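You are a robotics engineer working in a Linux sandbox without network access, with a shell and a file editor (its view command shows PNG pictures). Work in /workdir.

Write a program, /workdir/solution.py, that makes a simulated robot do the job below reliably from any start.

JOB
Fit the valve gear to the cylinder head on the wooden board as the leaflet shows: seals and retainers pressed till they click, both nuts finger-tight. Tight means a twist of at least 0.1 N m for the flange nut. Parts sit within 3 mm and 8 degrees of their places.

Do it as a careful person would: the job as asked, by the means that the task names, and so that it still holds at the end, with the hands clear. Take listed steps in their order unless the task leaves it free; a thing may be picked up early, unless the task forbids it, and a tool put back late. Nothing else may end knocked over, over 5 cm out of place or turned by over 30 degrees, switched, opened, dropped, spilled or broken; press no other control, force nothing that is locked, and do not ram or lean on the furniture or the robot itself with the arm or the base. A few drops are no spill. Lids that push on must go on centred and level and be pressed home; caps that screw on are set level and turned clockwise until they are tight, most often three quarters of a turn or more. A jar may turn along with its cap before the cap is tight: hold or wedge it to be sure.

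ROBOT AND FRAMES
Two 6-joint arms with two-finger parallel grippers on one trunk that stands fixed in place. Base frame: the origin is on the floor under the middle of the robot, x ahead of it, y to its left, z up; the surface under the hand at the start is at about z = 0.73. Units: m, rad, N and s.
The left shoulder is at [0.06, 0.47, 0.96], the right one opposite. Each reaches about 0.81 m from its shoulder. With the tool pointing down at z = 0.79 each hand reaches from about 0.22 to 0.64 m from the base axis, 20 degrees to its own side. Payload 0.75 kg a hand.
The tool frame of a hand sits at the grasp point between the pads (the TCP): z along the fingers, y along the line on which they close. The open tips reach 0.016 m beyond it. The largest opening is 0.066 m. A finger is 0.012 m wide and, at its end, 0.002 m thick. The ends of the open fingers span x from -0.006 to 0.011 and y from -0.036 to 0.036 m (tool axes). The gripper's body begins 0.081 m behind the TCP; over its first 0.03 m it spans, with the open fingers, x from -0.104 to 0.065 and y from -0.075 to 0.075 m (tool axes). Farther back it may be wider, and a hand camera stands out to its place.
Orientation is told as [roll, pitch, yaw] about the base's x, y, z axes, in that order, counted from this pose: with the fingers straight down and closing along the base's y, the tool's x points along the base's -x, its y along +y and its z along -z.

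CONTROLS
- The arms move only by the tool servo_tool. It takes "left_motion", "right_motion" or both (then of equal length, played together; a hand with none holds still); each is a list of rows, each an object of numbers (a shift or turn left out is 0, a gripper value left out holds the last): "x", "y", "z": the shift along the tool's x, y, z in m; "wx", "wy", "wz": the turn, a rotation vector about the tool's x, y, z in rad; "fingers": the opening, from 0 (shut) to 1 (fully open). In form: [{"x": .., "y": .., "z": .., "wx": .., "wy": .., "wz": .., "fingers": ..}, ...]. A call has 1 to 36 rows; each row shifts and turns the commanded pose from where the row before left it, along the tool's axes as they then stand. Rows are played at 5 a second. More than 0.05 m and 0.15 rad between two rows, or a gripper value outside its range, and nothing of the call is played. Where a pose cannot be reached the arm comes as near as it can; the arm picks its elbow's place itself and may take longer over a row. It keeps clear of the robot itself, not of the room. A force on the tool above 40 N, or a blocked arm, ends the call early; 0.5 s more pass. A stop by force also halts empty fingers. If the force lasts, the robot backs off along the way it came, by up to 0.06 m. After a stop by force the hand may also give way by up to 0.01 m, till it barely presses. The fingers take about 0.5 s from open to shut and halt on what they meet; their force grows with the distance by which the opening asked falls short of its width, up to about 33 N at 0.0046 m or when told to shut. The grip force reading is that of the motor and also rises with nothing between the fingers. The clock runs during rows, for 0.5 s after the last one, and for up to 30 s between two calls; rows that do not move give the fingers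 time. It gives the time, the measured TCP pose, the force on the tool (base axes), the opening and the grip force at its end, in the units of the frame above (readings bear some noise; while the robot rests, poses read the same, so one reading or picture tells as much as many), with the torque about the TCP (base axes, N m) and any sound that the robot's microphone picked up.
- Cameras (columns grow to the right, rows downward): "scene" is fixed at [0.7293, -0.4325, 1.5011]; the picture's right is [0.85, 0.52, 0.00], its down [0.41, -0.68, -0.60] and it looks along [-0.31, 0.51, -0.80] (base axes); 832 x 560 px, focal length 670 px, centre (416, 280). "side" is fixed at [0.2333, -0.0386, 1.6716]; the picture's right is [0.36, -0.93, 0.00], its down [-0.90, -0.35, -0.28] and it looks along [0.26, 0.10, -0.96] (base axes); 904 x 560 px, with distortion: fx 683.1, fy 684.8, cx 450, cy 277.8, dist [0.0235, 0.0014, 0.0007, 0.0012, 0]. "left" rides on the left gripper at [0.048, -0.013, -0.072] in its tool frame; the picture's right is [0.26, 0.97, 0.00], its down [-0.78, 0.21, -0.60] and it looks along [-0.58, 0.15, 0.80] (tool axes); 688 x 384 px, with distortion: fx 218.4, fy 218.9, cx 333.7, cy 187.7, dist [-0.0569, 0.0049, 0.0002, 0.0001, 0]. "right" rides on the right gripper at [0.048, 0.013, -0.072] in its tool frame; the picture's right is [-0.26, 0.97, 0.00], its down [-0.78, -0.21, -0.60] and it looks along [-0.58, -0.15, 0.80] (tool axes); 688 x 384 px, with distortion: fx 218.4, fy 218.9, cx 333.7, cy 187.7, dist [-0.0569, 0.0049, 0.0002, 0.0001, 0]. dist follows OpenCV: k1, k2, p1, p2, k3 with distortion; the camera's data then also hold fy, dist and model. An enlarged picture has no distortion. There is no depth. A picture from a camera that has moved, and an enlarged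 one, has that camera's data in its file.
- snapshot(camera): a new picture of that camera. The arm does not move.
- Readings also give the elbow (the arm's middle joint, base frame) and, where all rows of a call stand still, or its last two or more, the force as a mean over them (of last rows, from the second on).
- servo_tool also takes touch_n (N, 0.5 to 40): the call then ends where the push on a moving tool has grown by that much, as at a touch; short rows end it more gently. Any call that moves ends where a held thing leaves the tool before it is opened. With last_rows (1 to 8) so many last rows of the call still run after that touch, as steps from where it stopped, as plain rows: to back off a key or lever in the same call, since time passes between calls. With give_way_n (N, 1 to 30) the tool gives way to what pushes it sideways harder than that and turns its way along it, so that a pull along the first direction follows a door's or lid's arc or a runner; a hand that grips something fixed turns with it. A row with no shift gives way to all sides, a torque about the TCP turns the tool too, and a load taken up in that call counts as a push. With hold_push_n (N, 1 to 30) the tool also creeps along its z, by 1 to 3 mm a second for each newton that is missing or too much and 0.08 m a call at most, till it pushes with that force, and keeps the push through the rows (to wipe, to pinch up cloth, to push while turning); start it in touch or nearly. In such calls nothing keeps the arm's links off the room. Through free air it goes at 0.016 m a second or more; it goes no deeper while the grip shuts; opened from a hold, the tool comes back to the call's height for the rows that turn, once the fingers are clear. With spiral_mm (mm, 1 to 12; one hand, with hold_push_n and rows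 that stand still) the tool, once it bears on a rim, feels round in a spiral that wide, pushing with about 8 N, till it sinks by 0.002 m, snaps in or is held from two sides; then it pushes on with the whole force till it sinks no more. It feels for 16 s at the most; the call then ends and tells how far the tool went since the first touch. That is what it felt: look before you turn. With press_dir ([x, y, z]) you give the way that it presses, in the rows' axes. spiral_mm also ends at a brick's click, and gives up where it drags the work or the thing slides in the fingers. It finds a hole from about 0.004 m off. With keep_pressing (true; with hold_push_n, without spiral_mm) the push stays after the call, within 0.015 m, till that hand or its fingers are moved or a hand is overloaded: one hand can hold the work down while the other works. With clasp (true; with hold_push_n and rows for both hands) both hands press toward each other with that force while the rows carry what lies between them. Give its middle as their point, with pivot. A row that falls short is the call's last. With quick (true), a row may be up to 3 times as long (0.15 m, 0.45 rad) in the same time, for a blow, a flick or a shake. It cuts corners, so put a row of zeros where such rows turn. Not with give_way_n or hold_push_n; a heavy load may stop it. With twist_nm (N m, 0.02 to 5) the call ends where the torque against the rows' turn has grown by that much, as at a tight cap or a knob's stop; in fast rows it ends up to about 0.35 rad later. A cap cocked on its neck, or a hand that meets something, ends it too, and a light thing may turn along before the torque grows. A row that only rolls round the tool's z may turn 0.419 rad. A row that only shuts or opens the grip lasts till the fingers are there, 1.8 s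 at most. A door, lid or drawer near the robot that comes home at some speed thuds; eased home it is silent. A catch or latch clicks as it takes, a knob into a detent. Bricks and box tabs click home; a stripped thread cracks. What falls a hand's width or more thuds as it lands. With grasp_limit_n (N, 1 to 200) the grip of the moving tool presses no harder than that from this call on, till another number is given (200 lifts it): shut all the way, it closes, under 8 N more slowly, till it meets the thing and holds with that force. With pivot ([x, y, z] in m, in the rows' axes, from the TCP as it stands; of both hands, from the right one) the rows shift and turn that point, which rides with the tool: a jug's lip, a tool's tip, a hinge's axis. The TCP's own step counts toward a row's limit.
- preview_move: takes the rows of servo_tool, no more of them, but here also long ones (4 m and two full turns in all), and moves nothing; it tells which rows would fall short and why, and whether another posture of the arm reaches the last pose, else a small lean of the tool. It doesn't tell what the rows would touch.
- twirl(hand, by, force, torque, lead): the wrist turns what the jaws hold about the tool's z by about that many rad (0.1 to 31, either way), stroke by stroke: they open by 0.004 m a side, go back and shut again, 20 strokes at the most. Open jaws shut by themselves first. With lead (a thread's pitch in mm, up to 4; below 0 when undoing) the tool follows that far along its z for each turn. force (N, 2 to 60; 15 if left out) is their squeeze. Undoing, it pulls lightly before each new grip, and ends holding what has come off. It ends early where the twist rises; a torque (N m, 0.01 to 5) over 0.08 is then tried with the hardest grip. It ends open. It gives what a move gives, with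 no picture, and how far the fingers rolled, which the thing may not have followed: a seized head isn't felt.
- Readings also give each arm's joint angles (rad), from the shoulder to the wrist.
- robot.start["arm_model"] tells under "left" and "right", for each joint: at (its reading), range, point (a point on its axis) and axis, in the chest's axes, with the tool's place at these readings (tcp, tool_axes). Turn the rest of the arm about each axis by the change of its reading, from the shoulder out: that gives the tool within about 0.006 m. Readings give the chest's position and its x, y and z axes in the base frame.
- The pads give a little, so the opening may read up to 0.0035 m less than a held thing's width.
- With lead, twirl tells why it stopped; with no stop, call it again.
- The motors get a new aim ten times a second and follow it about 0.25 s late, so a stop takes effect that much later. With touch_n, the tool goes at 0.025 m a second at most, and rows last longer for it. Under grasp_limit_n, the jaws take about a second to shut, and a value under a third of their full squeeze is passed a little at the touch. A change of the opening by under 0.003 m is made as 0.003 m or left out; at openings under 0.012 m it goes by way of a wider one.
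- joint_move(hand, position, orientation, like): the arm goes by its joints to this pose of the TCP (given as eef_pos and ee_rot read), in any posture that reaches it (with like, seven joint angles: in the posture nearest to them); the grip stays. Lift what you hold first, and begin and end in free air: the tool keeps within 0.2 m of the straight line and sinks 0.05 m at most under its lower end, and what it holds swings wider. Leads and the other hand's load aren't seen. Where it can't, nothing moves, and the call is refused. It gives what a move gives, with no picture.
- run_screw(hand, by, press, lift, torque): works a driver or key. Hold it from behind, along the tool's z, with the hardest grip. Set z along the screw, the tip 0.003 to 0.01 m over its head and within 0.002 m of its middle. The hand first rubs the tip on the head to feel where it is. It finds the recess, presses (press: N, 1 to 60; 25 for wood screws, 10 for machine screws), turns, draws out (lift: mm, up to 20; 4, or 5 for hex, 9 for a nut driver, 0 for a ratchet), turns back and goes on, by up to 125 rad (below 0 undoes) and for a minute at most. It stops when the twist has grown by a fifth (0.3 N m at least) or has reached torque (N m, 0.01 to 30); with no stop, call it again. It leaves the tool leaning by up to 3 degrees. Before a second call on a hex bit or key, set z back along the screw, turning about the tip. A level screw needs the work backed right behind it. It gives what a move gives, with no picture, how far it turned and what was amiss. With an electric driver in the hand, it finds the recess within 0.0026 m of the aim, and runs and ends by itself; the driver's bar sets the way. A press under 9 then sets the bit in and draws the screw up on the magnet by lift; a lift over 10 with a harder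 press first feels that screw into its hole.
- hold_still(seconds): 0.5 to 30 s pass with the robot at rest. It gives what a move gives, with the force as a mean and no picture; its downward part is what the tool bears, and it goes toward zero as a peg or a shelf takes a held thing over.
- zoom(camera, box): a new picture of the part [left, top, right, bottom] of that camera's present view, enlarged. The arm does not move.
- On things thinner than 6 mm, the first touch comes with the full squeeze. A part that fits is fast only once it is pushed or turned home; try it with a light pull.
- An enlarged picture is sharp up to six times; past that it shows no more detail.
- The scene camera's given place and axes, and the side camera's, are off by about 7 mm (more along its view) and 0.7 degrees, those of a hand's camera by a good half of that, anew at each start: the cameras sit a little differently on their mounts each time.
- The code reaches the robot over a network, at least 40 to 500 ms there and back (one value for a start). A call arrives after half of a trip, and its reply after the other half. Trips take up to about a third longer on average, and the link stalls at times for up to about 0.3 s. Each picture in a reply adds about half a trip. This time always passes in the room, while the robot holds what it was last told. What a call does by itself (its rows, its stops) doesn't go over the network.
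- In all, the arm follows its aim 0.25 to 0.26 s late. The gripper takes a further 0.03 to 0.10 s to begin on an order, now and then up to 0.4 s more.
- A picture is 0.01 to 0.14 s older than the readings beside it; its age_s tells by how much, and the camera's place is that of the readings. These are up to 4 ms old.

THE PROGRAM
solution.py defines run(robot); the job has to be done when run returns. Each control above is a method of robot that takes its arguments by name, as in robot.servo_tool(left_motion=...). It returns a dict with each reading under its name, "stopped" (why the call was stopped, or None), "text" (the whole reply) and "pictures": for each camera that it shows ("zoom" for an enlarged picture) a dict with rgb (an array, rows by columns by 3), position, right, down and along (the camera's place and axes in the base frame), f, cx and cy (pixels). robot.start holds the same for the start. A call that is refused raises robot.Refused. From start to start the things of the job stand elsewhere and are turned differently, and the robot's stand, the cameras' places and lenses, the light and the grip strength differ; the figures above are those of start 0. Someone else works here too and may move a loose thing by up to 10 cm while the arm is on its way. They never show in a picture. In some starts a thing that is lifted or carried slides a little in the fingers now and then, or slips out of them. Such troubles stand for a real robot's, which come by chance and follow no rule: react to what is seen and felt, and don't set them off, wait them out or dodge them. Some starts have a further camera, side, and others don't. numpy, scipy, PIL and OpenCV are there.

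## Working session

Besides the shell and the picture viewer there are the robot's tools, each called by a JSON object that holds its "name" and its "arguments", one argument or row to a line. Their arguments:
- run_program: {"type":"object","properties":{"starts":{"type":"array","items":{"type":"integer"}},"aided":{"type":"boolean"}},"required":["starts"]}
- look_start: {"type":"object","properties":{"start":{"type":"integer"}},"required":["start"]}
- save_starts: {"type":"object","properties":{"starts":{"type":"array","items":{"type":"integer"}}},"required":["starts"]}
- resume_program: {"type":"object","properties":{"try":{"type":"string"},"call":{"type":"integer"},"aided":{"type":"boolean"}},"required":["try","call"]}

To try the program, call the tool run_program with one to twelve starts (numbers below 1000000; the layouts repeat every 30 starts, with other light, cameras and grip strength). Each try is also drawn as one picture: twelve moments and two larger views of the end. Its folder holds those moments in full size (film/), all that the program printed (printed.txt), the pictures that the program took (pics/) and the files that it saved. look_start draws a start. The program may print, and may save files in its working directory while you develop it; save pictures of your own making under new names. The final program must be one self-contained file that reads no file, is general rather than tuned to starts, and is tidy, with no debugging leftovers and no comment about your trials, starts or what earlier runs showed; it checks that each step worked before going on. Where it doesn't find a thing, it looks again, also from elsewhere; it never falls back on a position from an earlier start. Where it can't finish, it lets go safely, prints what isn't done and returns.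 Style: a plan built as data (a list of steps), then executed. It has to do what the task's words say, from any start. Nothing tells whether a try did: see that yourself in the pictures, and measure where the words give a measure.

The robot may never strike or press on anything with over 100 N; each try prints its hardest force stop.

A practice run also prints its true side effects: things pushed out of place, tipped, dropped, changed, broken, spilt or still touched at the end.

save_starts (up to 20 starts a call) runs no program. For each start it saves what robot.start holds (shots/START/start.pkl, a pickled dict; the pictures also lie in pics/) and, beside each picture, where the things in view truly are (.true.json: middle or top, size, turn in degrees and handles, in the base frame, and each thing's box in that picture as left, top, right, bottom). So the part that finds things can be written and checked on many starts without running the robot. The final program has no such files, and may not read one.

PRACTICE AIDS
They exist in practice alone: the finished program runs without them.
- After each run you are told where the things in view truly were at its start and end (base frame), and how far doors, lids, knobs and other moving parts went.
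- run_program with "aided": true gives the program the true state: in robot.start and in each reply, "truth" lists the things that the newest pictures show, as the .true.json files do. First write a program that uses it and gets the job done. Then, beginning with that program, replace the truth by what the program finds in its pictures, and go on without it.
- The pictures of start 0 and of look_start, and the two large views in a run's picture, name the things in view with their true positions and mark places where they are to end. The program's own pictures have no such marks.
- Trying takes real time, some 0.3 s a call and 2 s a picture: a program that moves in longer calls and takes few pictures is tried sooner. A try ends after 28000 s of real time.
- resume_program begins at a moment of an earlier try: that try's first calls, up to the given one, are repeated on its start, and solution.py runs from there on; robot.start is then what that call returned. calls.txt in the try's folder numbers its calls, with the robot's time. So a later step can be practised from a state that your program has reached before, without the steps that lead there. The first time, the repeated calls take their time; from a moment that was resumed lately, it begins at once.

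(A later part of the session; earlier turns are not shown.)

```bash
cd /workdir && cat src/h_work.py
```

```text
# ---------------------------------------------------------------- handling the parts

class Handler(Finder):
    """Picks parts up and watches them in the fingers and on the head."""

    def sight(self, arm, part, pose, span, spread, turns=(0.0,), level=False):
        """Looks for a part within span of a pose. Gives how sure the find is, and its pose."""
        shape = part.kind.shape
        view = self.view(arm, carry(pose, shape.middle), max(shape.radius, shape.height / 2) * 1.15 + span, part)
        guesses = [pose @ upright([0, 0, 0], turn) for turn in turns]
        fits = [refine([view], shape, guess, guess, spread, (7, 5, 3, 2, 2)) for guess in guesses]
        _, found = max(fits + [locate([view], shape, guesses, span, spread, 0.0003, level)], key=sureness)
        score, found = polish([view], shape, found, pose @ upright([0, 0, 0], yaw_of(inverse(pose) @ found)), spread)
        score *= min(1.0, 0.2 + 3 * float(part.kind.likeness(view.colour(carry(found, shape.face)))))
        score *= min(1.0, 4 * share_seen(shape, found, view.eye, view.screens))
        keep(part.kind.name, view, shape=shape, fit=found, score=score, prior=pose, screens=view.screens)
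        return score, found

    def headings(self, kind, yaw, keyed):
        period = kind.shape.period if keyed else 6 * DEG
        return yaw + np.arange(period / 2, 2 * np.pi, period)

    def pick_stance(self, arm, part, tilt):
        kind = part.kind
        return self.stance(arm, kind.grasp(tilt), part.pose[:3, 3], 0.04, kind.width * MM + 0.012,
                           self.headings(kind, yaw_of(part.pose), kind in (NUT, CARRIER)), self.obstacles(part))

    def post_stance(self, arm, kind, post, grasp):
        return self.stance(arm, grasp, self.place_of(post, kind.release), (kind.entry + 16 - kind.release) * MM,
                           kind.width * MM + 0.005, self.headings(kind, yaw_of(self.head_pose), kind is CARRIER),
                           self.obstacles(self.fitted(kind, post)))

    def fitted(self, kind, post):
        return next((part for part in self.parts if part.kind is kind and part.post == post), None)

    def doubt(self, pose, arm, tilt):
        """What speaks against trying again in a way that has failed."""
        return sum(1 + (a is arm) * (0.5 + 1.5 * (t == tilt)) for p, a, t in self.setbacks if apart(p, pose) < 0.01)

    def choose(self, kind, post):
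        """The loose part, the arm and the lean of its hand that suit a post best."""
        if sum(part.kind is kind for part in self.parts) < kind.count:
            self.survey()
        options = []
        for arm in self.arms:
            loose = [part for part in self.parts if part.kind is kind and part.post is None
                     and np.linalg.norm(part.pose[:3, 3] - arm.shoulder) < 0.8]
            for tilt in TILTS if loose else ():
                cost = self.post_stance(arm, kind, post, kind.grasp(tilt))[0] + 3 * tilt
                options += [(cost + self.pick_stance(arm, part, tilt)[0] + self.doubt(part.pose, arm, tilt), part, arm, tilt)
                            for part in loose if cost < 12]
        note('choose', kind.name, post, [(round(float(o[0]), 1), o[2].name[0], round(o[3] / DEG)) for o in sorted(options, key=lambda o: o[0])[:3]])
        cost, part, arm, tilt = min(options, key=lambda option: option[0], default=(np.inf, None, None, None))
        if cost > 30:
            raise Trouble(f'no {kind.name} was found within reach')
        self.setbacks.append((part.pose, arm, tilt))
        return part, arm, tilt

    def stand_by(self, kind, post):
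        """The arm, the lean of its hand and the heading that suit work on a part on its post best."""
        place, options = frame(self.place_of(post, 0)), []
        for arm in self.arms:
            for tilt in TILTS[1:]:
                cost, heading = self.post_stance(arm, kind, post, kind.grasp(tilt))
                options.append((cost + 3 * tilt + arm.parked + self.doubt(place, arm, tilt), arm, tilt, heading))
        cost, arm, tilt, heading = min(options, key=lambda option: option[0])
        if cost > 30:
            raise Trouble(f'the {kind.name} is out of reach')
        self.setbacks.append((place, arm, tilt))
        return arm, tilt, heading

    def pick(self, arm, part, tilt):
        """Comes down on a loose part along the fingers, measuring where it stands on the way, and lifts it."""
        kind = part.kind
        heading = self.pick_stance(arm, part, tilt)[1]
        above = kind.shape.height - kind.corner * MM + 0.004
        slant = rot(UP * heading) @ [-0.8 * np.tan(tilt), 0, 0]
        self.travel(arm, upright(part.pose[:3, 3] + (UP + slant) * (above + 0.015), heading) @ kind.grasp(tilt),
                    kind.width * MM + 0.012, slant)
        heights = sorted({self.board + kind.stand * MM, self.board, self.board - BOARD}, reverse=True)
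        for span, turns in ((0.01, kind.turns), (0.003, (0.0,))):
            best = (0.0, None, None)
            for height in heights:
                prior = upright(np.r_[part.pose[:2, 3], height], yaw_of(part.pose))
                score, pose = self.sight(arm, part, prior, span, [0.004, 0.004, 0.0007, 0.005, 0.005, 0.2], turns, True)
                note('see', round(score, 2), round((height - self.board) * 1e3), difference(pose, prior) * 1e3)
                best = max(best, (score, pose, [height]), key=sureness)
                if score > 0.55:
                    break
            score, pose, heights = best
            if score < 0.33:
                self.parts.remove(part)
                raise Trouble(f'the {kind.name} is not where it was seen')
            if kind in (NUT, CARRIER):
                heading += wrapped(yaw_of(pose) - yaw_of(part.pose), kind.shape.period)
            part.pose = pose
            goal = upright(pose[:3, 3], heading) @ kind.grasp(tilt)
            arm.hover(shifted(goal, (UP + slant) * above), TIP, 0.0012, slant)
        if not arm.lower(TIP, carry(goal, TIP), 0.006, slant):
            self.parts.remove(part)
            raise Trouble(f'the hand did not get down to the {kind.name}')
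        note('  at', difference(arm.tool(), goal) * 1e3)
        part.source, part.clicks = upright(part.pose[:3, 3], heading), self.link.clicks
        self.grip(arm, part)
        arm.move(arm.line(shifted(arm.tool(arm.aim), UP * 0.02), 0.004))

    def regrip(self, part):
        """Takes hold of a part that hangs on its post. Gives the arm."""
        kind = part.kind
        arm, tilt, heading = self.stand_by(kind, part.post)
        above = UP * (kind.shape.height - kind.corner * MM + 0.005)
        self.travel(arm, upright(part.pose[:3, 3] + above, heading) @ kind.grasp(tilt), kind.width * MM + 0.008)
        self.sight_head(arm, part.pose[:3, 3])
        goal = upright(part.pose[:3, 3], heading) @ kind.grasp(tilt)
        arm.hover(shifted(goal, above), TIP, 0.001)
        arm.lower(TIP, carry(goal, TIP), 0.006)
        self.grip(arm, part)
        return arm

    def grip(self, arm, part):
        arm.set_fingers(0)
        arm.load, part.held = part, inverse(arm.tool()) @ part.pose
        self.check_hold(arm)

    def holds(self, arm):
        return abs(arm.width - arm.load.kind.width * MM + 0.001) < 0.004

    def check_hold(self, arm):
        """Measures how the part lies in the fingers."""
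        part = arm.load
        if not self.holds(arm):
            raise Trouble(f'the {part.kind.name} is not in the fingers')
        score, pose = self.sight(arm, part, arm.tool() @ part.held, 0.003, [0.001] * 3 + [0.05] * 3)
        if score < 0.36:
            score, pose = max((score, pose), self.sight(arm, part, arm.tool() @ part.held, 0.008, [0.003] * 3 + [0.2] * 3), key=sureness)
        held = inverse(arm.tool()) @ pose
        note('hold', round(score, 2), arm.width, held[:3, 3] * 1e3, difference(held, part.held) * 1e3)
        if score > 0.27:
            part.held = held

    def let_go(self, arm):
        part, arm.load = arm.load, None
        part.pose, part.held = arm.tool() @ part.held, None
        arm.set_fingers(part.kind.width * MM + 0.006)

    def tool_for(self, part, place, axes):
        """The tool's pose, near these axes, that has the held part stand upright at a place."""
        axes = rot(np.cross(axes @ part.held[:3, 2], UP)) @ axes
        if part.kind is CARRIER and part.post is not None:
            axes = rot(UP * wrapped(yaw_of(self.head_pose) - yaw_of(axes @ part.held[:3, :3]), np.pi)) @ axes
        return frame(place - axes @ part.held[:3, 3], axes)

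    def put_back(self, arm):
        """Sets the held part down where it was taken from, as nearly upright as the arm can."""
        part = arm.load
        part.post, place = None, part.source[:3, 3]
        level = self.tool_for(part, place, leaning(yaw_of(part.source), 30 * DEG))
        for lean in sorted(range(-90, 91, 5), key=abs):
            tool = turned(level, place, lean * DEG * level[:3, 1])
            if -tool[2, 2] > np.cos(50 * DEG) and all(arm.posture(shifted(tool, UP * rise)) is not None for rise in (-0.008, 0.04)):
                break
        else:
            raise Trouble(f'there is no way to put the {part.kind.name} back')
        self.travel(arm, shifted(tool, UP * 0.025))
        arm.hover(shifted(tool, UP * 0.012), part.held[:3, 3], 0.0007)
        arm.lower(part.held[:3, 3], place, 0.006, sway=0.002)
        self.let_go(arm)
        part.pose = upright(place, yaw_of(part.pose))

    def lookouts(self, part):
        """The arms and the joint angles from which most of a part on the head shows."""
        pose, options = upright(self.place_of(part.post, part.kind.seated), yaw_of(part.pose)), []
        for arm in self.arms:
            for swivel, tilt in grid(range(-45, 46, 15), (20, 35)):
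                q = self.station(arm, pose[:3, 3], swivel, tilt, 0, (120 - part.kind.seated) / np.cos(tilt * DEG))
                if q is not None:
                    share = share_seen(part.kind.shape, pose, arm.camera(q)[:3, 3], self.standing(part))
                    options.append((share + 0.1 * (tilt > 30) - 0.15 * arm.parked, arm, q))
        options.sort(key=lambda option: -option[0])
        return [(arm, q) for _, arm, q in options[:5:4]]

    def find_on_post(self, arm, part, level):
        """Looks for a part near a height on its post, and tells whether it is there."""
        prior = upright(self.place_of(part.post, level), yaw_of(part.pose))
        score, pose = self.sight(arm, part, prior, 0.005, [0.001, 0.001, 0.004, 0.05, 0.05, 0.3], part.kind.turns)
        note('on post', round(score, 2), (inverse(self.head_pose) @ pose)[:3, 3] * 1e3, rotvec(pose[:3, :3])[:2] * 1e3)
        return score * (apart(pose, prior) < 0.003), pose

    def is_seated(self, kind, pose):
        return self.level_of(pose) < kind.seated + 2.2 and pose[2, 2] > np.cos(7 * DEG)

    def inspect(self, part):
        """Looks along a part's post from where it shows best. Tells whether the part is seated; forgets it if it is not there."""
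        kind, best = part.kind, (0.0, None)
        for arm, q in self.lookouts(part):
            self.travel(arm, arm.tool(q), WIDE)
            self.sight_head(arm, self.place_of(part.post, 30))
            for level in np.arange(NUT_HOME if kind is NUT else kind.seated, kind.entry + 3, 7):
                best = max(best, self.find_on_post(arm, part, level), key=sureness)
                if best[0] > 0.45:
                    break
            if best[0] > 0.3:
                part.pose = best[1]
                return self.is_seated(kind, part.pose)
        self.parts.remove(part)
        return False

    def recover(self):
        """Empties the hands, takes them out of the work and makes sure of the head."""
        for arm in self.arms:
            if arm.load is not None:
                arm.set_fingers(0)
                if not self.holds(arm):
                    part = arm.load
                    self.let_go(arm)
                    if part.post is None:
                        self.parts.remove(part)
            elif not arm.parked:
                arm.set_fingers(arm.width + 0.008)
            if not arm.parked:
                arm.press(0, TIP)
            if arm.load is not None:
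                self.put_back(arm)
        if self.board is not None:
            self.find_head()
```

```bash
cd /workdir && cat src/a_geo.py src/b_shape1.py src/b_shape2.py
```

```text
from dataclasses import dataclass
from functools import lru_cache, partial

import cv2
import numpy as np
from scipy.optimize import least_squares, linear_sum_assignment
from scipy.spatial import ConvexHull
from scipy.spatial.transform import Rotation

MM = 1e-3
DEG = np.pi / 180
UP = np.array([0.0, 0.0, 1.0])
FINGERS_DOWN = np.diag([-1.0, 1.0, -1.0])
TABLE, BOARD = 0.73, 0.012
WIDE = 0.066
STILL = {'x': 0.0}


class Trouble(Exception):
    """A step did not work out."""


# ---------------------------------------------------------------- geometry

def rot(vector):
    return cv2.Rodrigues(np.array(vector, float))[0]


def rotvec(matrix):
    return Rotation.from_matrix(matrix).as_rotvec()


def unit(v):
    return v / (np.linalg.norm(v, axis=-1, keepdims=True) + 1e-12)


def frame(position=(0, 0, 0), turn=np.eye(3)):
    pose = np.eye(4)
    pose[:3, :3], pose[:3, 3] = turn, position
    return pose


def inverse(pose):
    return frame(-pose[:3, :3].T @ pose[:3, 3], pose[:3, :3].T)


def carry(pose, points):
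    return np.asarray(points) @ pose[:3, :3].T + pose[:3, 3]


def shifted(pose, shift):
    return frame(shift) @ pose


def nudged(pose, step):
    """The pose shifted by step[:3] and turned about its own origin by step[3:]."""
    return frame(pose[:3, 3] + step[:3], rot(step[3:]) @ pose[:3, :3])


def difference(pose, other):
    return np.r_[pose[:3, 3] - other[:3, 3], rotvec(pose[:3, :3] @ other[:3, :3].T)]


def turned(pose, centre, vector):
    return frame(centre, rot(vector)) @ shifted(pose, -np.asarray(centre))


def upright(position, yaw=0.0):
    return frame(position, rot(UP * yaw))


def yaw_of(pose):
    return np.arctan2(pose[1, 0], pose[0, 0])


def wrapped(angle, period):
    return (angle + period / 2) % period - period / 2


def square(matrix):
    u, _, v = np.linalg.svd(matrix)
    return u @ v


def leaning(heading, tilt):
    """Tool axes with the fingers leaning towards heading and closing along a level line."""
    return rot(UP * heading) @ rot([0, -tilt, 0]) @ FINGERS_DOWN


def apart(pose, other):
    """The level distance between two poses."""
    return np.hypot(*(pose - other)[:2, 3])


def grid(*axes):
    return np.stack(np.meshgrid(*axes, indexing='ij'), -1).reshape(-1, len(axes))


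# ---------------------------------------------------------------- shapes (sizes in mm)

def circle(x, y, radius, z, count):
    angle = (np.arange(count) + 0.5) * 2 * np.pi / count
    c, s = np.cos(angle), np.sin(angle)
    return np.c_[x + radius * c, y + radius * s, z + 0 * c], np.c_[-s, c, 0 * c]


def segment(a, b, count):
    a, b = np.asarray(a, float), np.asarray(b, float)
    along = (np.arange(count)[:, None] + 0.5) / count
    return a + along * (b - a), np.tile(unit(b - a), (count, 1))


def joined(edges):
    return np.vstack([e[0] for e in edges]), np.vstack([e[1] for e in edges])


def polygon(corners, z, spacing):
    corners = np.c_[corners, np.full(len(corners), z)]
    return joined([segment(a, b, max(1, round(np.linalg.norm(b - a) / spacing)))
                   for a, b in zip(corners, np.roll(corners, -1, 0))])


def limbs(eye, cone, count):
    """The two outlines of an upright cone (x, y, r0, z0, r1, z1) as seen from eye."""
    x, y, r0, z0, r1, z1 = cone
    reach = r0 + (r1 - r0) / (z1 - z0) * (eye[2] - z0)
    middle = np.arctan2(eye[1] - y, eye[0] - x)
    half = np.arccos(np.clip(reach / np.hypot(eye[0] - x, eye[1] - y), -1, 1))
    return joined([segment([x + r0 * np.cos(a), y + r0 * np.sin(a), z0],
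                           [x + r1 * np.cos(a), y + r1 * np.sin(a), z1], count)
                   for a in (middle - half, middle + half)])


def behind_cones(points, eye, cones, slack=0.1):
    """Which points the upright cones hide from eye."""
    if not len(cones):
        return np.zeros(len(points), bool)
    x, y, r0, z0, r1, z1 = np.asarray(cones, float).T
    px, py, pz = points.T[:, :, None]
    dx, dy, dz = (eye - points).T[:, :, None]
    dz = np.where(np.abs(dz) < 1e-9, 1e-9, dz)
    ends = np.array([z0 + slack - pz, z1 - slack - pz]) / dz
    low, high = np.maximum(ends.min(0), 0), np.minimum(ends.max(0), 1)
    slope = (r1 - r0) / (z1 - z0)
    r, dr, px, py = r0 - slack + slope * (pz - z0), slope * dz, px - x, py - y
    a, b, c = dx * dx + dy * dy - dr * dr, px * dx + py * dy - r * dr, px * px + py * py - r * r
    nearest = np.clip(-b / np.maximum(a, 1e-9), low, np.maximum(high, low))
    t = np.array([low, high, nearest])
    return ((high > low) & ((a * t * t + 2 * b * t + c).min(0) < 0)).any(1)


def behind_block(points, eye, planes, slack=0.0):
    """Which points a convex block, given by its planes, hides from eye."""
    start = points @ planes[:, :3].T + planes[:, 3] + slack
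    rate = (eye - points) @ planes[:, :3].T
    cross = -start / np.where(np.abs(rate) < 1e-12, 1e-12, rate)
    enter = np.where(rate < 0, cross, 0).max(1, initial=0)
    leave = np.where(rate >= 0, cross, 1).min(1, initial=1)
    return enter < leave


class Shape:
    """Gives the edges that show from a point of view: places and directions, in its own frame."""
    cones = ()
    middle = np.zeros(3)

    def edges(self, eye):
        points, directions = self.outline(eye / MM)
        keep = ~self.hides(points, eye / MM)
        return points[keep] * MM, directions[keep]

    def hides(self, points, eye):
        return behind_cones(points, eye, self.cones)

    def columns(self):
        return np.array([(0, 0, self.radius, self.height)])


class Head(Shape):
    """The cylinder head, with its origin on the deck between the valve stems."""
    STEMS = ((-24.0, 0.0), (24.0, 0.0))
    STUDS = ((0.0, -32.0), (0.0, 32.0))
    STEM = ((4.9, 0, 4.9, 14.8), (4.9, 14.8, 4.2, 16), (2.65, 16, 2.65, 44.8), (2.65, 44.8, 1.87, 46))
    STUD = ((9.41, 0, 7.96, 40), (3.61, 40, 3.61, 58.5), (3.91, 58.5, 3.91, 70), (3.91, 70, 2.9, 72))
    RIM = ((32.48, -50.16), (37.28, -48.47), (43.16, -44.11), (46.64, -37.57), (47.9, -30.58), (47.9, 21.89),
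           (46.77, 34.37), (42.34, 55.12), (39.21, 60.97), (34.75, 64.75), (29.73, 66.31))
    RIM_HEIGHT, RIM_WIDTH, HEIGHT = 4.57, 3.56, 56.0
    middle = np.array([0, 0, 0.025])

    def __init__(self):
        self.cones = [xy + c for xy in self.STEMS for c in self.STEM]
        self.cones += [xy + c for xy in self.STUDS for c in self.STUD]
        half = np.array(self.RIM)
        self.corners = np.vstack([half, half[::-1] * [-1, 1]])
        outer, self.rim_way = polygon(self.corners, self.RIM_HEIGHT, 3.0)
        self.inward = np.cross(UP, self.rim_way)
        self.inner = outer + self.RIM_WIDTH * self.inward
        angle = np.linspace(-np.pi / 2, np.pi / 2, 7)
        end = np.c_[23.38 + 6.83 * np.cos(angle), 6.83 * np.sin(angle)]
        slot = polygon(np.vstack([end, -end]) + [0, 53.83], 0, 3.6)
        self.flat = joined([(outer, self.rim_way), (self.inner, self.rim_way), slot])
        rings = [circle(x, y, r, z, n) for x, y in self.STEMS
                 for r, z, n in ((4.9, 0, 16), (4.2, 16, 16), (2.65, 16, 10), (1.87, 46, 10))]
        rings += [circle(x, y, r, z, n) for x, y in self.STUDS
                  for r, z, n in ((9.41, 0, 24), (7.96, 40, 24), (3.61, 40, 12), (3.91, 58.5, 12), (2.9, 72, 12))]
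        self.fixed = joined([self.flat] + rings)

    def columns(self):
        """Upright cylinders (x, y, radius, top) that stand for it as an obstacle."""
        posts = [(x, y, max(r0, r1), top) for x, y, r0, _, r1, top in self.cones]
        rim = [(x, y, 2.5, self.RIM_HEIGHT) for x, y, _ in (self.inner - self.RIM_WIDTH / 2 * self.inward)[::2]]
        return np.array(posts + rim + [(0, 0, 73, 0)] + [(x, y, 30, 0) for x, y in grid([-33, 33], [-44, 44])]) * MM

    def outline(self, eye):
        facing = (unit(eye - self.inner) * self.inward).sum(1) > 0.25
        foot = self.inner[facing] * [1, 1, 0], self.rim_way[facing]
        sides = [limbs(eye, c, round((c[5] - c[3]) / 2.4)) for c in self.cones if c[5] - c[3] > 3]
        return joined([self.fixed, foot] + sides)


class Ring(Shape):
    """A turned part, with its origin in the middle of its foot. The profile runs up its outside."""
    period = 0.0

    def __init__(self, profile, marks, face):
        self.cones = [(0, 0, *a, *b) for a, b in zip(profile, profile[1:]) if b[1] - a[1] > 0.25]
        self.fixed = joined([circle(0, 0, r, z, int(16 + 4 * r)) for r, z in marks])
        self.face = circle(0, 0, *face, 24)[0] * MM
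        self.radius, self.height = np.max(profile, 0) * MM
        self.middle = UP * self.height / 2
        self.top = joined([circle(0, 0, r, marks[-1][1], int(16 + 4 * r)) for r, z in marks if marks[-1][1] - z < 1])

    def outline(self, eye):
        return joined([self.fixed] + [limbs(eye, c, round(c[5] - c[3]) + 1) for c in self.cones if c[5] - c[3] > 2])


class Nut(Ring):
    period = 60 * DEG

    def __init__(self, flats=14.13, flange=8.98, brim=0.98, neck=2.0, height=12.1, bore=4.3):
        super().__init__([(flange, 0), (flange, brim), (flats / 2, neck), (flats / 2, height)],
                         [(flange, 0), (flange, brim), (bore, height)], (5.8, height))
        angles = (np.arange(6) + 0.5) * self.period
        corners = np.c_[np.cos(angles), np.sin(angles)] * flats / 3 ** 0.5
        self.fixed = joined([self.fixed, polygon(corners, height, 0.9)]
                            + [segment([x, y, neck], [x, y, height], 9) for x, y in corners])
        self.block = ConvexHull([(x, y, z) for x, y in corners for z in (neck, height)]).equations
        self.cones, self.top = self.cones[:-1], joined([self.top, polygon(corners * 0.98, height, 0.9)])

    def outline(self, eye):
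        return self.fixed

    def hides(self, points, eye):
        return super().hides(points, eye) | behind_block(points, eye, self.block, 0.1)


class Spring(Shape):
    """A coil of twelve straight pieces a turn, with its origin in the middle of its foot."""
    period = 360 * DEG

    def __init__(self, coil, wire, turns, levels):
        steps = np.arange(round(turns[-1] * 12) + 1) / 12
        knots = np.c_[coil * np.cos(steps * 2 * np.pi), coil * np.sin(steps * 2 * np.pi), np.interp(steps, turns, levels)]
        self.path, self.way = joined([segment(a, b, 2) for a, b in zip(knots, knots[1:])])
        self.coil, self.wire, self.face = coil, wire, self.path[-48::2] * MM
        self.radius, self.height = (coil + wire) * MM, (levels[-1] + wire) * MM
        self.middle = UP * self.height / 2
        self.top = joined([circle(0, 0, coil * 0.98 + side * wire, levels[-1] - wire, 40) for side in (-1, 1)])

    def outline(self, eye):
        across = self.wire * unit(np.cross(self.way, eye - self.path))
        return np.vstack([self.path + across, self.path - across]), np.vstack([self.way, self.way])

    def hides(self, points, eye):
        sight = unit(eye - self.path)
        local = eye - points
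        nearer = np.linalg.norm(local, axis=1)[:, None] - np.linalg.norm(eye - self.path, axis=1) > 1.5 * self.wire
        cover = np.hypot(self.wire * 0.9, 0.08 * self.coil) / np.linalg.norm(eye - self.path, axis=1)
        return (nearer & (unit(local) @ sight.T > np.cos(cover))).any(1)


class Carrier(Shape):
    """The rocker carrier, its bar along y, with its origin in the middle of its foot."""
    period = 180 * DEG

    def __init__(self, width=8.98, length=41.9, height=18.06, bore=4.46, arm=5.0, reach=24.0, tip=17.0):
        corners = np.array([(1, 1), (-1, 1), (-1, -1), (1, -1)]) * [width, length]
        bores = [circle(0, y, bore, height, 30) for _, y in Head.STUDS]
        self.top = joined([polygon(corners, height, 1.5)] + bores)
        sides = [segment([*a, z], [*b, z], 20) for a, b in zip(corners, np.roll(corners, -1, 0)) for z in (0, height)]
        self.fixed = joined(bores + sides + [segment([x, y, 0], [x, y, height], 20) for x, y in corners])
        self.block = ConvexHull([(x, y, z) for x, y in corners for z in (0, height)]).equations
        self.rocker = ConvexHull(grid([-reach - arm, reach + arm], [-arm, arm], [3, tip - 2])).equations
        self.face = grid([-6, 6], np.linspace(-38, 38, 12), [height]) * MM
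        self.radius, self.height = np.hypot(width, length) * MM, height * MM
        self.middle = UP * self.height / 2

    def outline(self, eye):
        return self.fixed

    def hides(self, points, eye):
        return behind_block(points, eye, self.block, 0.1) | behind_block(points, eye, self.rocker)

    def columns(self):
        return np.array([(0, y, 11, 18) for y in range(-33, 34, 11)] + [(x, 0, 6, 18) for x in (-24, -15, 15, 24)]) * MM


class Fingers(Shape):
    """The two fingers at an opening, in the frame of the tool."""
    CORNER = np.array([7.94, 0, 15.77])

    def __init__(self, opening):
        self.opening, edges, self.blocks = opening / MM, [], []
        for side in (-1, 1):
            tip, middle, root = (self.section(side, back) for back in (0, 36, 75))
            edges += [segment(tip[k], middle[k], 30) for k in range(3)] + [segment(tip[0], tip[1], 14)]
            self.blocks.append(ConvexHull(np.vstack([tip, root])).equations)
        self.fixed = joined(edges)

    def section(self, side, back):
        inner = self.opening / 2 + 0.097 * back
        outer = inner + 1.64 + 0.352 * back
        rear, front = -2.02 - 0.355 * back, self.CORNER[0] + 0.194 * back
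        return np.c_[[rear, front, front, rear], side * np.array([inner, inner, outer, outer]), [self.CORNER[2] - back] * 4]

    def outline(self, eye):
        return self.fixed

    def hides(self, points, eye):
        return behind_block(points, eye, self.blocks[0], 0.1) | behind_block(points, eye, self.blocks[1], 0.1)

    def skin(self):
        """Points all over the fingers, and over the face of the gripper's body."""
        points = [grid(np.linspace(-104, 65, 18), np.linspace(-75, 75, 16), [-81])]
        for side in (-1, 1):
            for back in np.r_[0:20:2.5, 20:76:5]:
                corners = self.section(side, back)
                points += [corners, polygon(corners[:, :2], corners[0, 2], 5.0)[0]]
            points.append(grid(np.linspace(-28, 30, 8), side * (self.opening / 2 + np.array([4, 18, 32])), [-40, -55, -70]))
        return np.vstack(points) * MM
```

```bash
cd /workdir && cat src/c_view.py; cat dev/hook.py dev/e18.py dev/mk.sh
```

```text
# ---------------------------------------------------------------- pictures

def camera_frame(picture):
    return frame(picture['position'], square(np.c_[picture['right'], picture['down'], picture['along']]))


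def unhidden(points, eye, screens):
    """Which points no screen, a shape at a pose, hides from eye."""
    seen = np.ones(len(points), bool)
    for shape, pose in screens:
        back = inverse(pose)
        seen &= ~shape.hides(carry(back, points) / MM, carry(back, eye) / MM)
    return seen


def share_seen(shape, pose, eye, screens):
    return unhidden(carry(pose, shape.edges(carry(inverse(pose), eye))[0]), eye, screens).mean()


class View:
    """An undistorted picture, the pose of its camera, and the things known to stand in its way."""

    def __init__(self, picture, pose, screens=()):
        self.image = picture['rgb'].astype(np.float32)
        self.f, self.centre = float(picture['f']), np.array([picture['cx'], picture['cy']]) - 0.5
        self.size = np.array(self.image.shape[1::-1])
        self.pose, self.screens, self.cache = pose, list(screens), {}
        level = cv2.blur(self.image.mean(2), (81, 81))[..., None]
        self.even = self.image * 130 / (level + 30)

    @property
    def eye(self):
        return self.pose[:3, 3]

    def project(self, points):
        local = (points - self.eye) @ self.pose[:3, :3]
        return self.centre + self.f * local[..., :2] / np.maximum(local[..., 2:], 1e-4)

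    def ray(self, pixel):
        return unit(self.pose[:3, :3] @ np.r_[(pixel - self.centre) / self.f, 1])

    def shows(self, points):
        pixels = self.project(points)
        return ((pixels > 4) & (pixels < self.size - 4)).all(1) & unhidden(points, self.eye, self.screens)

    def trace(self, shape, pose, everything=False):
        """The edges of a shape at a pose: their places, their pixels and their normals in the picture."""
        points, ways = shape.edges(carry(inverse(pose), self.eye))
        points, ways = carry(pose, points), ways @ pose[:3, :3].T
        if not everything:
            seen = self.shows(points)
            points, ways = points[seen], ways[seen]
        pixels = self.project(points)
        along = unit(self.project(points + 1e-5 * ways) - pixels)
        return points, pixels, along[:, ::-1] * [-1, 1]

    def gradient(self, blur):
        if blur not in self.cache:
            soft = cv2.GaussianBlur(self.even, (0, 0), blur)
            self.cache[blur] = [cv2.Sobel(soft, -1, dx, 1 - dx, ksize=1) * (blur / 2) for dx in (1, 0)]
        return self.cache[blur]

    def match(self, pixels, normals, reach):
        """How far along each normal the likeliest edge lies, and how clear it is."""
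        offsets = np.arange(-reach, reach + 0.01, 0.5)
        across, total = normals[:, ::-1] * [-1, 1], 0
        for side in (-2, 0, 2):
            places = ((pixels + side * across)[:, None] + offsets[:, None] * normals[:, None]).astype(np.float32)
            for part, normal in zip(self.gradient(1.0 if reach < 6 else 1.5), normals.T):
                total = total + cv2.remap(part, places, None, cv2.INTER_LINEAR) * normal[:, None, None]
        slope = np.linalg.norm(total, axis=2) / 3
        mid = slope[:, 1:-1]
        peaks = np.where((mid >= slope[:, :-2]) & (mid > slope[:, 2:]), mid / (mid + 6), 0)
        best = (peaks * np.exp(-0.5 * (offsets[1:-1] / (0.6 * reach)) ** 2)).argmax(1)
        rows = np.arange(len(pixels))
        a, b, c = (slope[rows, best + k] for k in range(3))
        found = (peaks[rows, best] > 0) & (b > 2.5)
        offset = offsets[best + 1] + 0.25 * (a - c) / np.minimum(a - 2 * b + c, -1e-6)
        return np.where(found, offset, 0), np.where(found, b / (b + 6), 0)

    def pull(self, points, normals):
        """How many pixels each edge moves along its normal for each metre that its point moves."""
        local = (points - self.eye) @ self.pose[:3, :3]
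        rate = np.c_[normals, -(normals * local[:, :2]).sum(1) / local[:, 2]] * self.f / local[:, 2:]
        return rate @ self.pose[:3, :3].T

    def colour(self, points):
        """The usual colour at those of these points that show."""
        pixels = self.project(points[self.shows(points)]).astype(int)
        return np.median(self.even[pixels[:, 1], pixels[:, 0]], 0) if len(pixels) else np.zeros(3)

    def flattened(self, corner, counts, step):
        """The picture as it lies on a level plane, rows along x."""
        places = corner + step * grid(np.arange(counts[0]), np.arange(counts[1]), [0])
        pixels = self.project(places).reshape(counts[0], counts[1], 2).astype(np.float32)
        return cv2.remap(self.even, pixels, None, cv2.INTER_LINEAR, borderMode=cv2.BORDER_REPLICATE)


def edge_field(image, blur=1.0):
    """Each pixel's edge as a vector of twice its angle, of length 1 for a clear edge."""
    soft = cv2.GaussianBlur(image, (0, 0), 0.6)
    gx, gy = cv2.Sobel(soft, -1, 1, 0) / 8, cv2.Sobel(soft, -1, 0, 1) / 8
    field = np.dstack([(gx * gx - gy * gy).sum(2), (2 * gx * gy).sum(2)])
    return cv2.GaussianBlur(field / ((gx * gx + gy * gy).sum(2) + 100)[..., None], (0, 0), blur)


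def stencil(pixels, normals, shape):
    pixels = np.rint(pixels).astype(int)
    inside = ((pixels >= 0) & (pixels < shape[1::-1])).all(1)
    doubled = np.c_[normals[:, 0] ** 2 - normals[:, 1] ** 2, 2 * normals[:, 0] * normals[:, 1]]
    mask = np.zeros((shape[0], shape[1], 2), np.float32)
    np.add.at(mask, (pixels[inside, 1], pixels[inside, 0]), doubled[inside] / len(pixels))
    return mask


def sureness(fit):
    return fit[0]


def refine(views, shape, pose, prior, spread, reaches=(10, 7, 5, 3, 2, 2)):
    """Draws a pose onto the edges in the views. Gives the share of its edges that fit, and the pose."""
    stiffness = np.diag(1 / np.square(spread))
    for reach in reaches:
        rates, gaps, weights = [], [], []
        for view in views:
            points, pixels, normals = view.trace(shape, pose)
            if len(points):
                gap, weight = view.match(pixels, normals, reach)
                pull = view.pull(points, normals)
                rates.append(np.c_[pull, np.cross(points - pose[:3, 3], pull)])
                gaps.append(gap)
                weights.append(weight)
        if sum(map(len, gaps)) < 20:
            return 0.0, pose
        rate, gap, weight = np.vstack(rates), np.concatenate(gaps), np.concatenate(weights)
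        step, strayed = np.zeros(6), difference(pose, prior)
        for tolerance in reach * np.array([0.7, 0.45, 0.3, 0.25]):
            trust = weight / (1 + ((gap - rate @ step) / tolerance) ** 2) ** 2 / (2 * tolerance) ** 2
            step = np.linalg.solve(rate.T @ (trust[:, None] * rate) + stiffness,
                                   rate.T @ (trust * gap) - stiffness @ strayed)
        pose = nudged(pose, step)
    return float((weight * np.exp(-0.5 * (gap - rate @ step) ** 2)).mean()), pose


def locate(views, shape, guesses, span, spread, grain, level=False, best=3):
    """Slides each guess over the first view by up to span, and refines the best of them."""
    view = views[0]
    scale = view.f / np.linalg.norm(carry(guesses[0], shape.middle) - view.eye)
    shrink = max(1.0, scale * grain)
    field = edge_field(cv2.resize(view.even, None, fx=1 / shrink, fy=1 / shrink, interpolation=cv2.INTER_AREA))
    border = int(scale * span / shrink) + 1
    padded = cv2.copyMakeBorder(field, border, border, border, border, cv2.BORDER_CONSTANT)
    ranked = []
    for guess in guesses:
        _, pixels, normals = view.trace(shape, guess, everything=not level and span > 0.01)
        if len(pixels) < 20:
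            continue
        scores = cv2.matchTemplate(padded, stencil((pixels + 0.5) / shrink - 0.5, normals, field.shape), cv2.TM_CCORR)
        slide = np.array(np.unravel_index(scores.argmax(), scores.shape))[::-1] - border
        middle = carry(guess, shape.middle)
        ray = view.ray(view.project(middle) + shrink * slide)
        if level:
            pose = shifted(guess, view.eye + ray * (middle[2] - view.eye[2]) / ray[2] - middle)
        else:
            pose = turned(guess, view.eye, np.cross(unit(middle - view.eye), ray))
        ranked.append((scores.max(), pose))
    ranked.sort(key=lambda entry: -entry[0])
    reaches = [r for r in (14, 10, 10, 7, 7) if r <= 3 * shrink + 4] + [5, 3, 2, 2]
    fits = [refine(views, shape, pose, pose, spread, reaches) for _, pose in ranked[:best]]
    return max(fits, key=sureness, default=(0.0, guesses[0]))


def polish(views, shape, pose, prior, spread, step=0.0006):
    """Refines again from poses all round, so as not to hang on the wrong one of two close edges."""
    best = refine(views, shape, pose, prior, spread, (3, 2, 2))
    for _ in range(3):
        sight = unit(best[1][:3, 3] - views[0].eye)
        side = unit(np.cross(UP, sight))
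        ways = [sign * way for sign in (-1, 1) for way in (side, np.cross(sight, side), 4 * sight)]
        trial = max((refine(views, shape, shifted(best[1], step * way), prior, spread, (6, 4, 3, 2, 2)) for way in ways),
                    key=sureness)
        if trial[0] < best[0] + 0.01:
            break
        best = trial
    return best


def sweep(view, pattern, yaws, corner, counts, step):
    """How well a flat pattern of edges fits at each place of a level grid, for each yaw."""
    points, ways = pattern
    half = int(np.hypot(*points.T[:2]).max() * MM / step) + 2
    origin = corner + np.array([-step * half, -step * half, points[0, 2] * MM])
    field = edge_field(view.flattened(origin, np.add(counts, 2 * half), step))
    scores = []
    for yaw in yaws:
        turn = rot(UP * yaw).T
        mask = stencil((points @ turn)[:, 1::-1] * MM / step + half, (ways @ turn)[:, :2] * [1, -1], (2 * half + 1,) * 2)
        scores.append(cv2.matchTemplate(field, mask, cv2.TM_CCORR))
    return np.array(scores)


def summits(scores, count, apart):
    """The places of the highest scores that lie apart from each other."""
    scores, found = scores.copy(), []
    for _ in range(count):
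        i, j = np.unravel_index(scores.argmax(), scores.shape)
        found.append((i, j))
        scores[max(0, i - apart):i + apart + 1, max(0, j - apart):j + apart + 1] = -1
    return found



import pickle, time, base64, zlib, traceback
np.set_printoptions(precision=1, suppress=True, linewidth=250)
LOG=[]; CALLS=[]; NOTES=[]; STATES={}
def note(*a):
    t=' '.join(str(x) for x in a); NOTES.append(f'{len(CALLS):4d} {t}')
def pack(x):
    if isinstance(x,Fingers): return ('F',x.opening*MM)
    if isinstance(x,Head): return ('H',)
    return ('K',[k.shape for k in KINDS].index(x))
def keep(tag,view,**kw):
    if 'shape' in kw: kw['shape']=pack(kw['shape'])
    kw['screens']=[(pack(s),p) for s,p in view.screens]
    jpg=cv2.imencode('.jpg',view.image.astype(np.uint8),[1,97,cv2.IMWRITE_JPEG_SAMPLING_FACTOR,cv2.IMWRITE_JPEG_SAMPLING_FACTOR_444])[1]
    LOG.append(dict(tag=tag,call=len(CALLS),pic=dict(jpg=jpg,f=view.f,cx=view.centre[0]+.5,cy=view.centre[1]+.5),pose=view.pose,**kw))
def mark(B,name):
    if B.board is not None:
        STATES[name]=dict(call=len(CALLS),head=B.head_pose.copy(),board=B.board,clicks=B.link.clicks,parts=[(KINDS.index(p.kind),p.pose,p.score,p.post,p.held,p.source,p.clicks) for p in B.parts],
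            arms=[{k:v for k,v in a.__dict__.items() if k not in('link','reply','load')} for a in B.arms])
    note('MARK',name)
class Spy:
    def __init__(s,robot,start=None): s.r=robot; s.start=start or robot.start; s.Refused=robot.Refused
    def __getattr__(s,n):
        def f(**kw):
            r=getattr(s.r,n)(**kw); CALLS.append((n,kw,{k:v for k,v in r.items() if k not in('pictures','text')}))
            if r.get('stopped'): note('STOP',r['stopped'])
            if r.get('heard'): note('HEARD',r['heard'])
            return r
        return f
def restore(robot,blob):
    st,start=pickle.loads(zlib.decompress(base64.b64decode(blob)))
    for p in start['pictures'].values(): p['rgb']=np.zeros(p['rgb'],np.uint8)
    B=Fitter(Spy(robot,start)); B.head_pose=st['head']; B.board=st['board']; B.link.clicks=st['clicks']; B.parts=[Part(KINDS[k],*r) for k,*r in st['parts']]
    for a,d in zip(B.arms,st['arms']): a.__dict__.update(d)
    CALLS.extend([None]*st['call'])
    for a in B.arms: a.read(robot.start)
    return B
def run(robot):
    if 'BLOB' in globals(): B=restore(robot,BLOB); first=int(STATE.split()[0])
    else: B=Fitter(Spy(robot)); first=0
    try:
        for i,step in list(enumerate(make_plan()))[first:globals().get('LAST')]:
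            mark(B,f'{i} {step.title}')
            if not carry_out(B,step):
                note('GAVE UP'); print('GAVE UP'); carry_out(B,make_plan()[-1]); break
        else: note('DONE'); print('DONE')
    except Exception: note(traceback.format_exc()); print(traceback.format_exc()[-600:])
    finally:
        pickle.dump(dict(LOG=LOG,CALLS=CALLS,STATES=STATES,NOTES=NOTES,start=B.link.start),open('log.pkl','wb')); open('notes.txt','w').write('\n'.join(NOTES))
#!/bin/bash
cd /workdir; cat src/[a-y]_*.py dev/hook.py dev/$1.py > solution.py; python3 dev/chk.py solution.py $2
```

```bash
cd /workdir && cat src/d_arm.py
```

```text
# ---------------------------------------------------------------- arms

class Link:
    """Passes calls on to the robot and counts the clicks that it hears."""

    def __init__(self, robot):
        self.robot, self.start, self.clicks = robot, robot.start, 0

    def call(self, control, **arguments):
        try:
            reply = getattr(self.robot, control)(**arguments)
        except self.robot.Refused as refusal:
            raise Trouble(f'the robot refused a call: {refusal}') from refusal
        self.clicks += 'snap' in str(reply.get('heard'))
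        return reply

    def zoom(self, camera, pose, point, radius):
        """An enlarged picture of what lies within radius of a point, from a camera at a pose."""
        lens = self.start['pictures'][camera]
        height, width = lens['rgb'].shape[:2]
        local = carry(inverse(pose), point)
        ray = local[:2] / max(local[2], 0.01)
        k1, k2 = lens.get('dist', (0, 0))[:2]
        squared = min(ray @ ray, 4.0)
        centre = np.array([lens['cx'], lens['cy']]) + lens['f'] * ray * (1 + k1 * squared + k2 * squared ** 2)
        half = np.clip(lens['f'] * radius / max(local[2], 0.01) * np.sqrt(1 + squared), height / 12, height / 2)
        half = np.array([half * width / height, half])
        centre = np.clip(centre, half, [width, height] - half)
        box = np.rint(np.r_[centre - half, centre + half]).astype(int).tolist()
        return self.call('zoom', camera=camera, box=box)['pictures']['zoom']


class Arm:
    """One arm: its kinematics, the errors of its readings, and moves that allow for its friction."""
    JOINTS = [0, 1, 3, 4, 5, 6]
    SAG = np.array([0, -12, 1, 0, 0, 0]) * 1e-3
    FRICTION = np.array([2.3, 22, 7, 2.5, 2.5, 2.5]) * 1e-3
    STIFFNESS = np.array([200, 265, 280, 100, 140, 100])
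    DOUBT = np.array([0.05] * 6 + [0.004] * 3 + [0.007] * 3 + [0.02] * 4)

    def __init__(self, link, name):
        self.link, self.name = link, name
        start, model = link.start, link.start['arm_model'][name]
        chest = frame(start['chest position'], square(np.transpose(start['chest axes'])))
        self.home, self.limits = np.array(model['at'])[self.JOINTS], np.array(model['range'])[self.JOINTS]
        self.pivots = carry(chest, np.array(model['point'])[self.JOINTS])
        self.axes = unit(np.array(model['axis'])[self.JOINTS]) @ chest[:3, :3].T
        self.rest = chest @ frame(model['tcp'], square(np.transpose(model['tool_axes'])))
        self.shoulder = self.pivots[1]
        self.mount = inverse(self.rest) @ camera_frame(start['pictures'][name])
        self.errors, self.grip = np.zeros(len(self.DOUBT)), np.eye(4)
        self.load, self.parked = None, False
        self.read(start)
        self.aim, self.way = self.q, np.zeros(6)
        self.command = self.chain(self.q + self.lead(self.q))[0]

    def chain(self, q):
        """The tool's pose as the robot reads it at these joint angles, and its Jacobian."""
        turn, shift, axes, pivots = np.eye(3), np.zeros(3), [], []
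        for axis, pivot, angle in zip(self.axes, self.pivots, q - self.home):
            axes.append(turn @ axis)
            pivots.append(turn @ pivot + shift)
            turn = turn @ rot(axis * angle)
            shift = pivots[-1] - turn @ pivot
        pose = frame(shift, turn) @ self.rest
        return pose, np.c_[np.cross(axes, pose[:3, 3] - pivots), axes].T

    def bent(self, q, errors):
        """The true joint angles: the readings with their offsets and what the weight bends."""
        levers = self.chain(q)[1][2, 1:5] / [0.5, 0.4, 0.2, 0.2]
        return q + errors[:6] + np.r_[0, errors[12:] * levers, 0]

    def camera(self, q, errors=None):
        errors = self.errors if errors is None else errors
        return self.chain(self.bent(q, errors))[0] @ nudged(self.mount, errors[6:12])

    def tool(self, q=None):
        """Where the grasp point truly is."""
        return self.chain(self.bent(self.q if q is None else q, self.errors))[0] @ self.grip

    def solve(self, pose, q):
        for _ in range(40):
            now, jacobian = self.chain(q)
            gap = difference(pose, now)
            if np.abs(gap).max() < 1e-5:
                return q
            step = np.linalg.solve(jacobian.T @ jacobian + 1e-6 * np.eye(6), jacobian.T @ gap)
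            q = np.clip(q + step * min(1, 0.4 / np.abs(step).max()), *self.limits.T)
        return None

    def joints_for(self, pose, seed, margin=0.02):
        """The readings at which the tool truly has this pose; None if it is out of easy reach."""
        true = self.solve(pose @ inverse(self.grip), self.bent(seed, self.errors))
        if true is None:
            return None
        q = true
        for _ in range(3):
            q = q + true - self.bent(q, self.errors)
        inside = (q > self.limits[:, 0] + margin) & (q < self.limits[:, 1] - margin)
        return q if inside.all() else None

    def heading_to(self, point):
        return np.arctan2(point[1] - self.shoulder[1], point[0] - self.shoulder[0])

    def read(self, reply):
        def field(key):
            return np.array(reply[f'{self.name}_{key}'])

        q = field('joint angles')[self.JOINTS]
        pose, jacobian = self.chain(q)
        told = frame(field('eef_pos'), Rotation.from_euler('xyz', field('ee_rot')).as_matrix() @ FINGERS_DOWN)
        weights = np.array([10, 10, 10, 1, 1, 1])
        self.q = q + np.linalg.lstsq(np.vstack([weights[:, None] * jacobian, 1.4 * np.eye(6)]),
                                     np.r_[weights * difference(told, pose), np.zeros(6)], rcond=None)[0]
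        self.width, self.reply = float(field('grip_width')), reply

    def posture(self, pose):
        """The usual posture for a pose, if it keeps the elbow and the wrist bent."""
        q = self.joints_for(pose, np.r_[self.heading_to(pose[:3, 3]), self.home[1:3], 0, 0.9, 0], 0.06)
        return q if q is not None and q[2] > 0.3 and q[4] > 0.12 else None

    def line(self, pose, step=0.02, start=None):
        """Joint angles along the straight line to a pose."""
        q = self.aim if start is None else start
        origin = self.tool(q)
        gap = difference(pose, origin)
        count = int(np.ceil(max(np.linalg.norm(gap[:3]) / step, np.linalg.norm(gap[3:]) / 0.1, 0.1) - 0.01))
        path = []
        for share in np.arange(1, count + 1) / count:
            q = self.joints_for(nudged(origin, gap * share), q)
            if q is None:
                raise Trouble(f'out of the {self.name} arm\'s reach')
            path.append(q)
        return path

    def swing(self, q, start=None):
        """Joint angles along the straight line in joint space."""
        start = self.aim if start is None else start
        far = np.linalg.norm(self.tool(q)[:3, 3] - self.tool(start)[:3, 3])
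        count = int(max(far / 0.025, np.abs(q - start).max() / 0.1)) + 2
        return [start + (q - start) * (0.5 - 0.5 * np.cos(np.pi * (k + 1) / count)) for k in range(count)]

    def arc(self, centre, angle, shift=np.zeros(3)):
        """Joint angles along a turn of the tool about an upright line that shifts meanwhile."""
        count, origin, path = int(np.ceil(abs(angle) / (5 * DEG))) or 1, self.tool(self.aim), [self.aim]
        for share in np.arange(1, count + 1) / count:
            path += self.line(shifted(turned(origin, centre, UP * angle * share), shift * share), start=path[-1])[-1:]
        return path[1:]

    def rows_to(self, command):
        gap = difference(command, self.command)
        count = int(max(np.linalg.norm(gap[:3]) / 0.049, np.linalg.norm(gap[3:]) / 0.145)) + 1
        rows = []
        for _ in range(count):
            step = gap.reshape(2, 3) / count @ self.command[:3, :3]
            rows.append(dict(zip(('x', 'y', 'z', 'wx', 'wy', 'wz'), step.ravel().tolist())))
            self.command = nudged(self.command, gap / count)
        return rows

    def lead(self, q):
        """What each joint must be told beyond q, for the weight and for friction."""
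        load = np.r_[1, abs(self.chain(q)[1][2, 1]) / 0.55, 1, 1, 1, 1]
        return load * (self.SAG + self.FRICTION * self.way)

    def rows(self, path):
        rows = []
        for q in path:
            self.way = np.clip(self.way + (q - self.aim) / 0.002, -1, 1)
            self.aim = q
            rows += self.rows_to(self.chain(q + self.lead(q))[0])
        return rows

    def play(self, rows, **options):
        """Plays rows; tells whether they all ran."""
        self.parked = False
        for first in range(0, len(rows), 36):
            self.read(self.link.call('servo_tool', **{f'{self.name}_motion': rows[first:first + 36]}, **options))
            if self.reply['stopped']:
                self.aim, self.way, self.command = self.q, np.zeros(6), self.chain(self.q)[0]
                return False
        return True

    def follow(self, rows):
        if not self.play(rows):
            raise Trouble(f'the {self.name} arm was stopped: {self.reply["stopped"]}')

    def settle(self, gain=1.0):
        """Takes the place where the arm has come to rest in free air for its aim."""
        implied = self.chain(self.q + self.lead(self.q))[0]
        self.command = nudged(self.command, difference(implied, self.command) * ([gain] * 3 + [0.4 * gain] * 3))
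        told = self.solve(self.command, self.q)
        self.aim = self.q if told is None else told - self.lead(self.q)

    def move(self, path, opening=None, gain=1.0):
        """A move through free air."""
        rows = self.rows(path) + [STILL]
        if opening is not None:
            rows[0]['fingers'] = finger_order(opening)
        self.follow(rows)
        self.settle(gain)

    def set_fingers(self, opening):
        self.play([{'fingers': finger_order(opening)}, STILL])
        self.settle()

    def place(self, point):
        """Where a point of the tool is."""
        return carry(self.tool(), point)

    def lag(self, point):
        """How far a point of the tool stays above where it is aimed."""
        return (self.place(point) - carry(self.tool(self.aim), point))[2]

    def jacobian(self, point):
        """How a point of the tool shifts with each joint."""
        pose, jacobian = self.chain(self.bent(self.q, self.errors))
        return jacobian[:3] + np.cross(jacobian[3:].T, carry(pose @ self.grip, point) - pose[:3, 3]).T

    def hover(self, goal, point, tolerance, slant=np.zeros(3)):
        """Comes down to a pose, the same way each time, till the readings say that it is there."""
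        aside = np.cross(UP, unit(goal[:3, 3] - self.shoulder)) * 0.002
        for attempt in range(7):
            miss = self.place(point) - carry(goal, point)
            note('  hover', miss * 1e3)
            if np.hypot(*(miss - slant * miss[2])[:2]) < tolerance * (1 + 0.1 * attempt) and abs(miss[2]) < 0.002:
                break
            path = self.line(shifted(goal, (UP + slant) * 0.012 + aside), 0.008)
            self.move(path + self.line(goal, 0.004, path[-1]), gain=0.6 if attempt else 0.9)
        self.settle()

    def lower(self, point, place, slack, slant=np.zeros(3), sway=0.0):
        """Takes a point of the tool down to a place in short steps, swaying where it sticks. Tells whether it got there."""
        free, stuck, least = [0, 4], False, self.lag(point)
        while (miss := self.place(point) - place)[2] > 0.0007:
            if self.lag(point) - least > slack:
                return False
            drop = 0.0015 if stuck else max(miss[2] / np.ceil(miss[2] / 0.0035), 0.0015)
            q = self.line(shifted(self.tool(self.aim), -(UP + slant) * drop))[-1]
            rates = self.jacobian(point)
            q[free] -= 0.3 * np.linalg.solve(rates[:2, free], np.clip((miss - slant * miss[2])[:2], -0.002, 0.002))
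            swing = np.eye(6)[0] * sway / np.linalg.norm(rates[:, 0])
            self.follow(self.rows([q + side * swing for side in ((1, 1, -1, -1, 0) if stuck and sway else (0,))]))
            progress = miss[2] - (self.place(point) - place)[2]
            stuck = progress < 0.35 * drop
            if progress > 0.6 * drop:
                least = min(self.lag(point), least + 0.3 * drop)
        return True

    def press(self, force, point):
        """Bears straight down with a point of the tool, each joint taking its share."""
        self.aim, self.way = self.q, np.array([0, 1, 0, 0, 0, 0])
        target = self.chain(self.q + self.lead(self.q) - force * self.jacobian(point)[2] / self.STIFFNESS)[0]
        middle = nudged(self.command, difference(target, self.command) / 2)
        return self.play(self.rows_to(middle) + self.rows_to(target) + [STILL] * 2)

    def twist(self):
        """The torque on the tool about the vertical."""
        return self.reply[f'{self.name}_ft_torque'][2]

    def look(self, point, radius):
        """An enlarged picture from the hand's camera of what lies within radius of a point."""
        picture = self.link.zoom(self.name, self.camera(self.q), point, radius)
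        q = self.solve(camera_frame(picture) @ inverse(self.mount), self.q)
        self.q = self.q if q is None else q
        return View(picture, self.camera(self.q))


def finger_order(opening):
    return float(np.clip((opening - 0.0007) / 0.0652, 0, 1))
```

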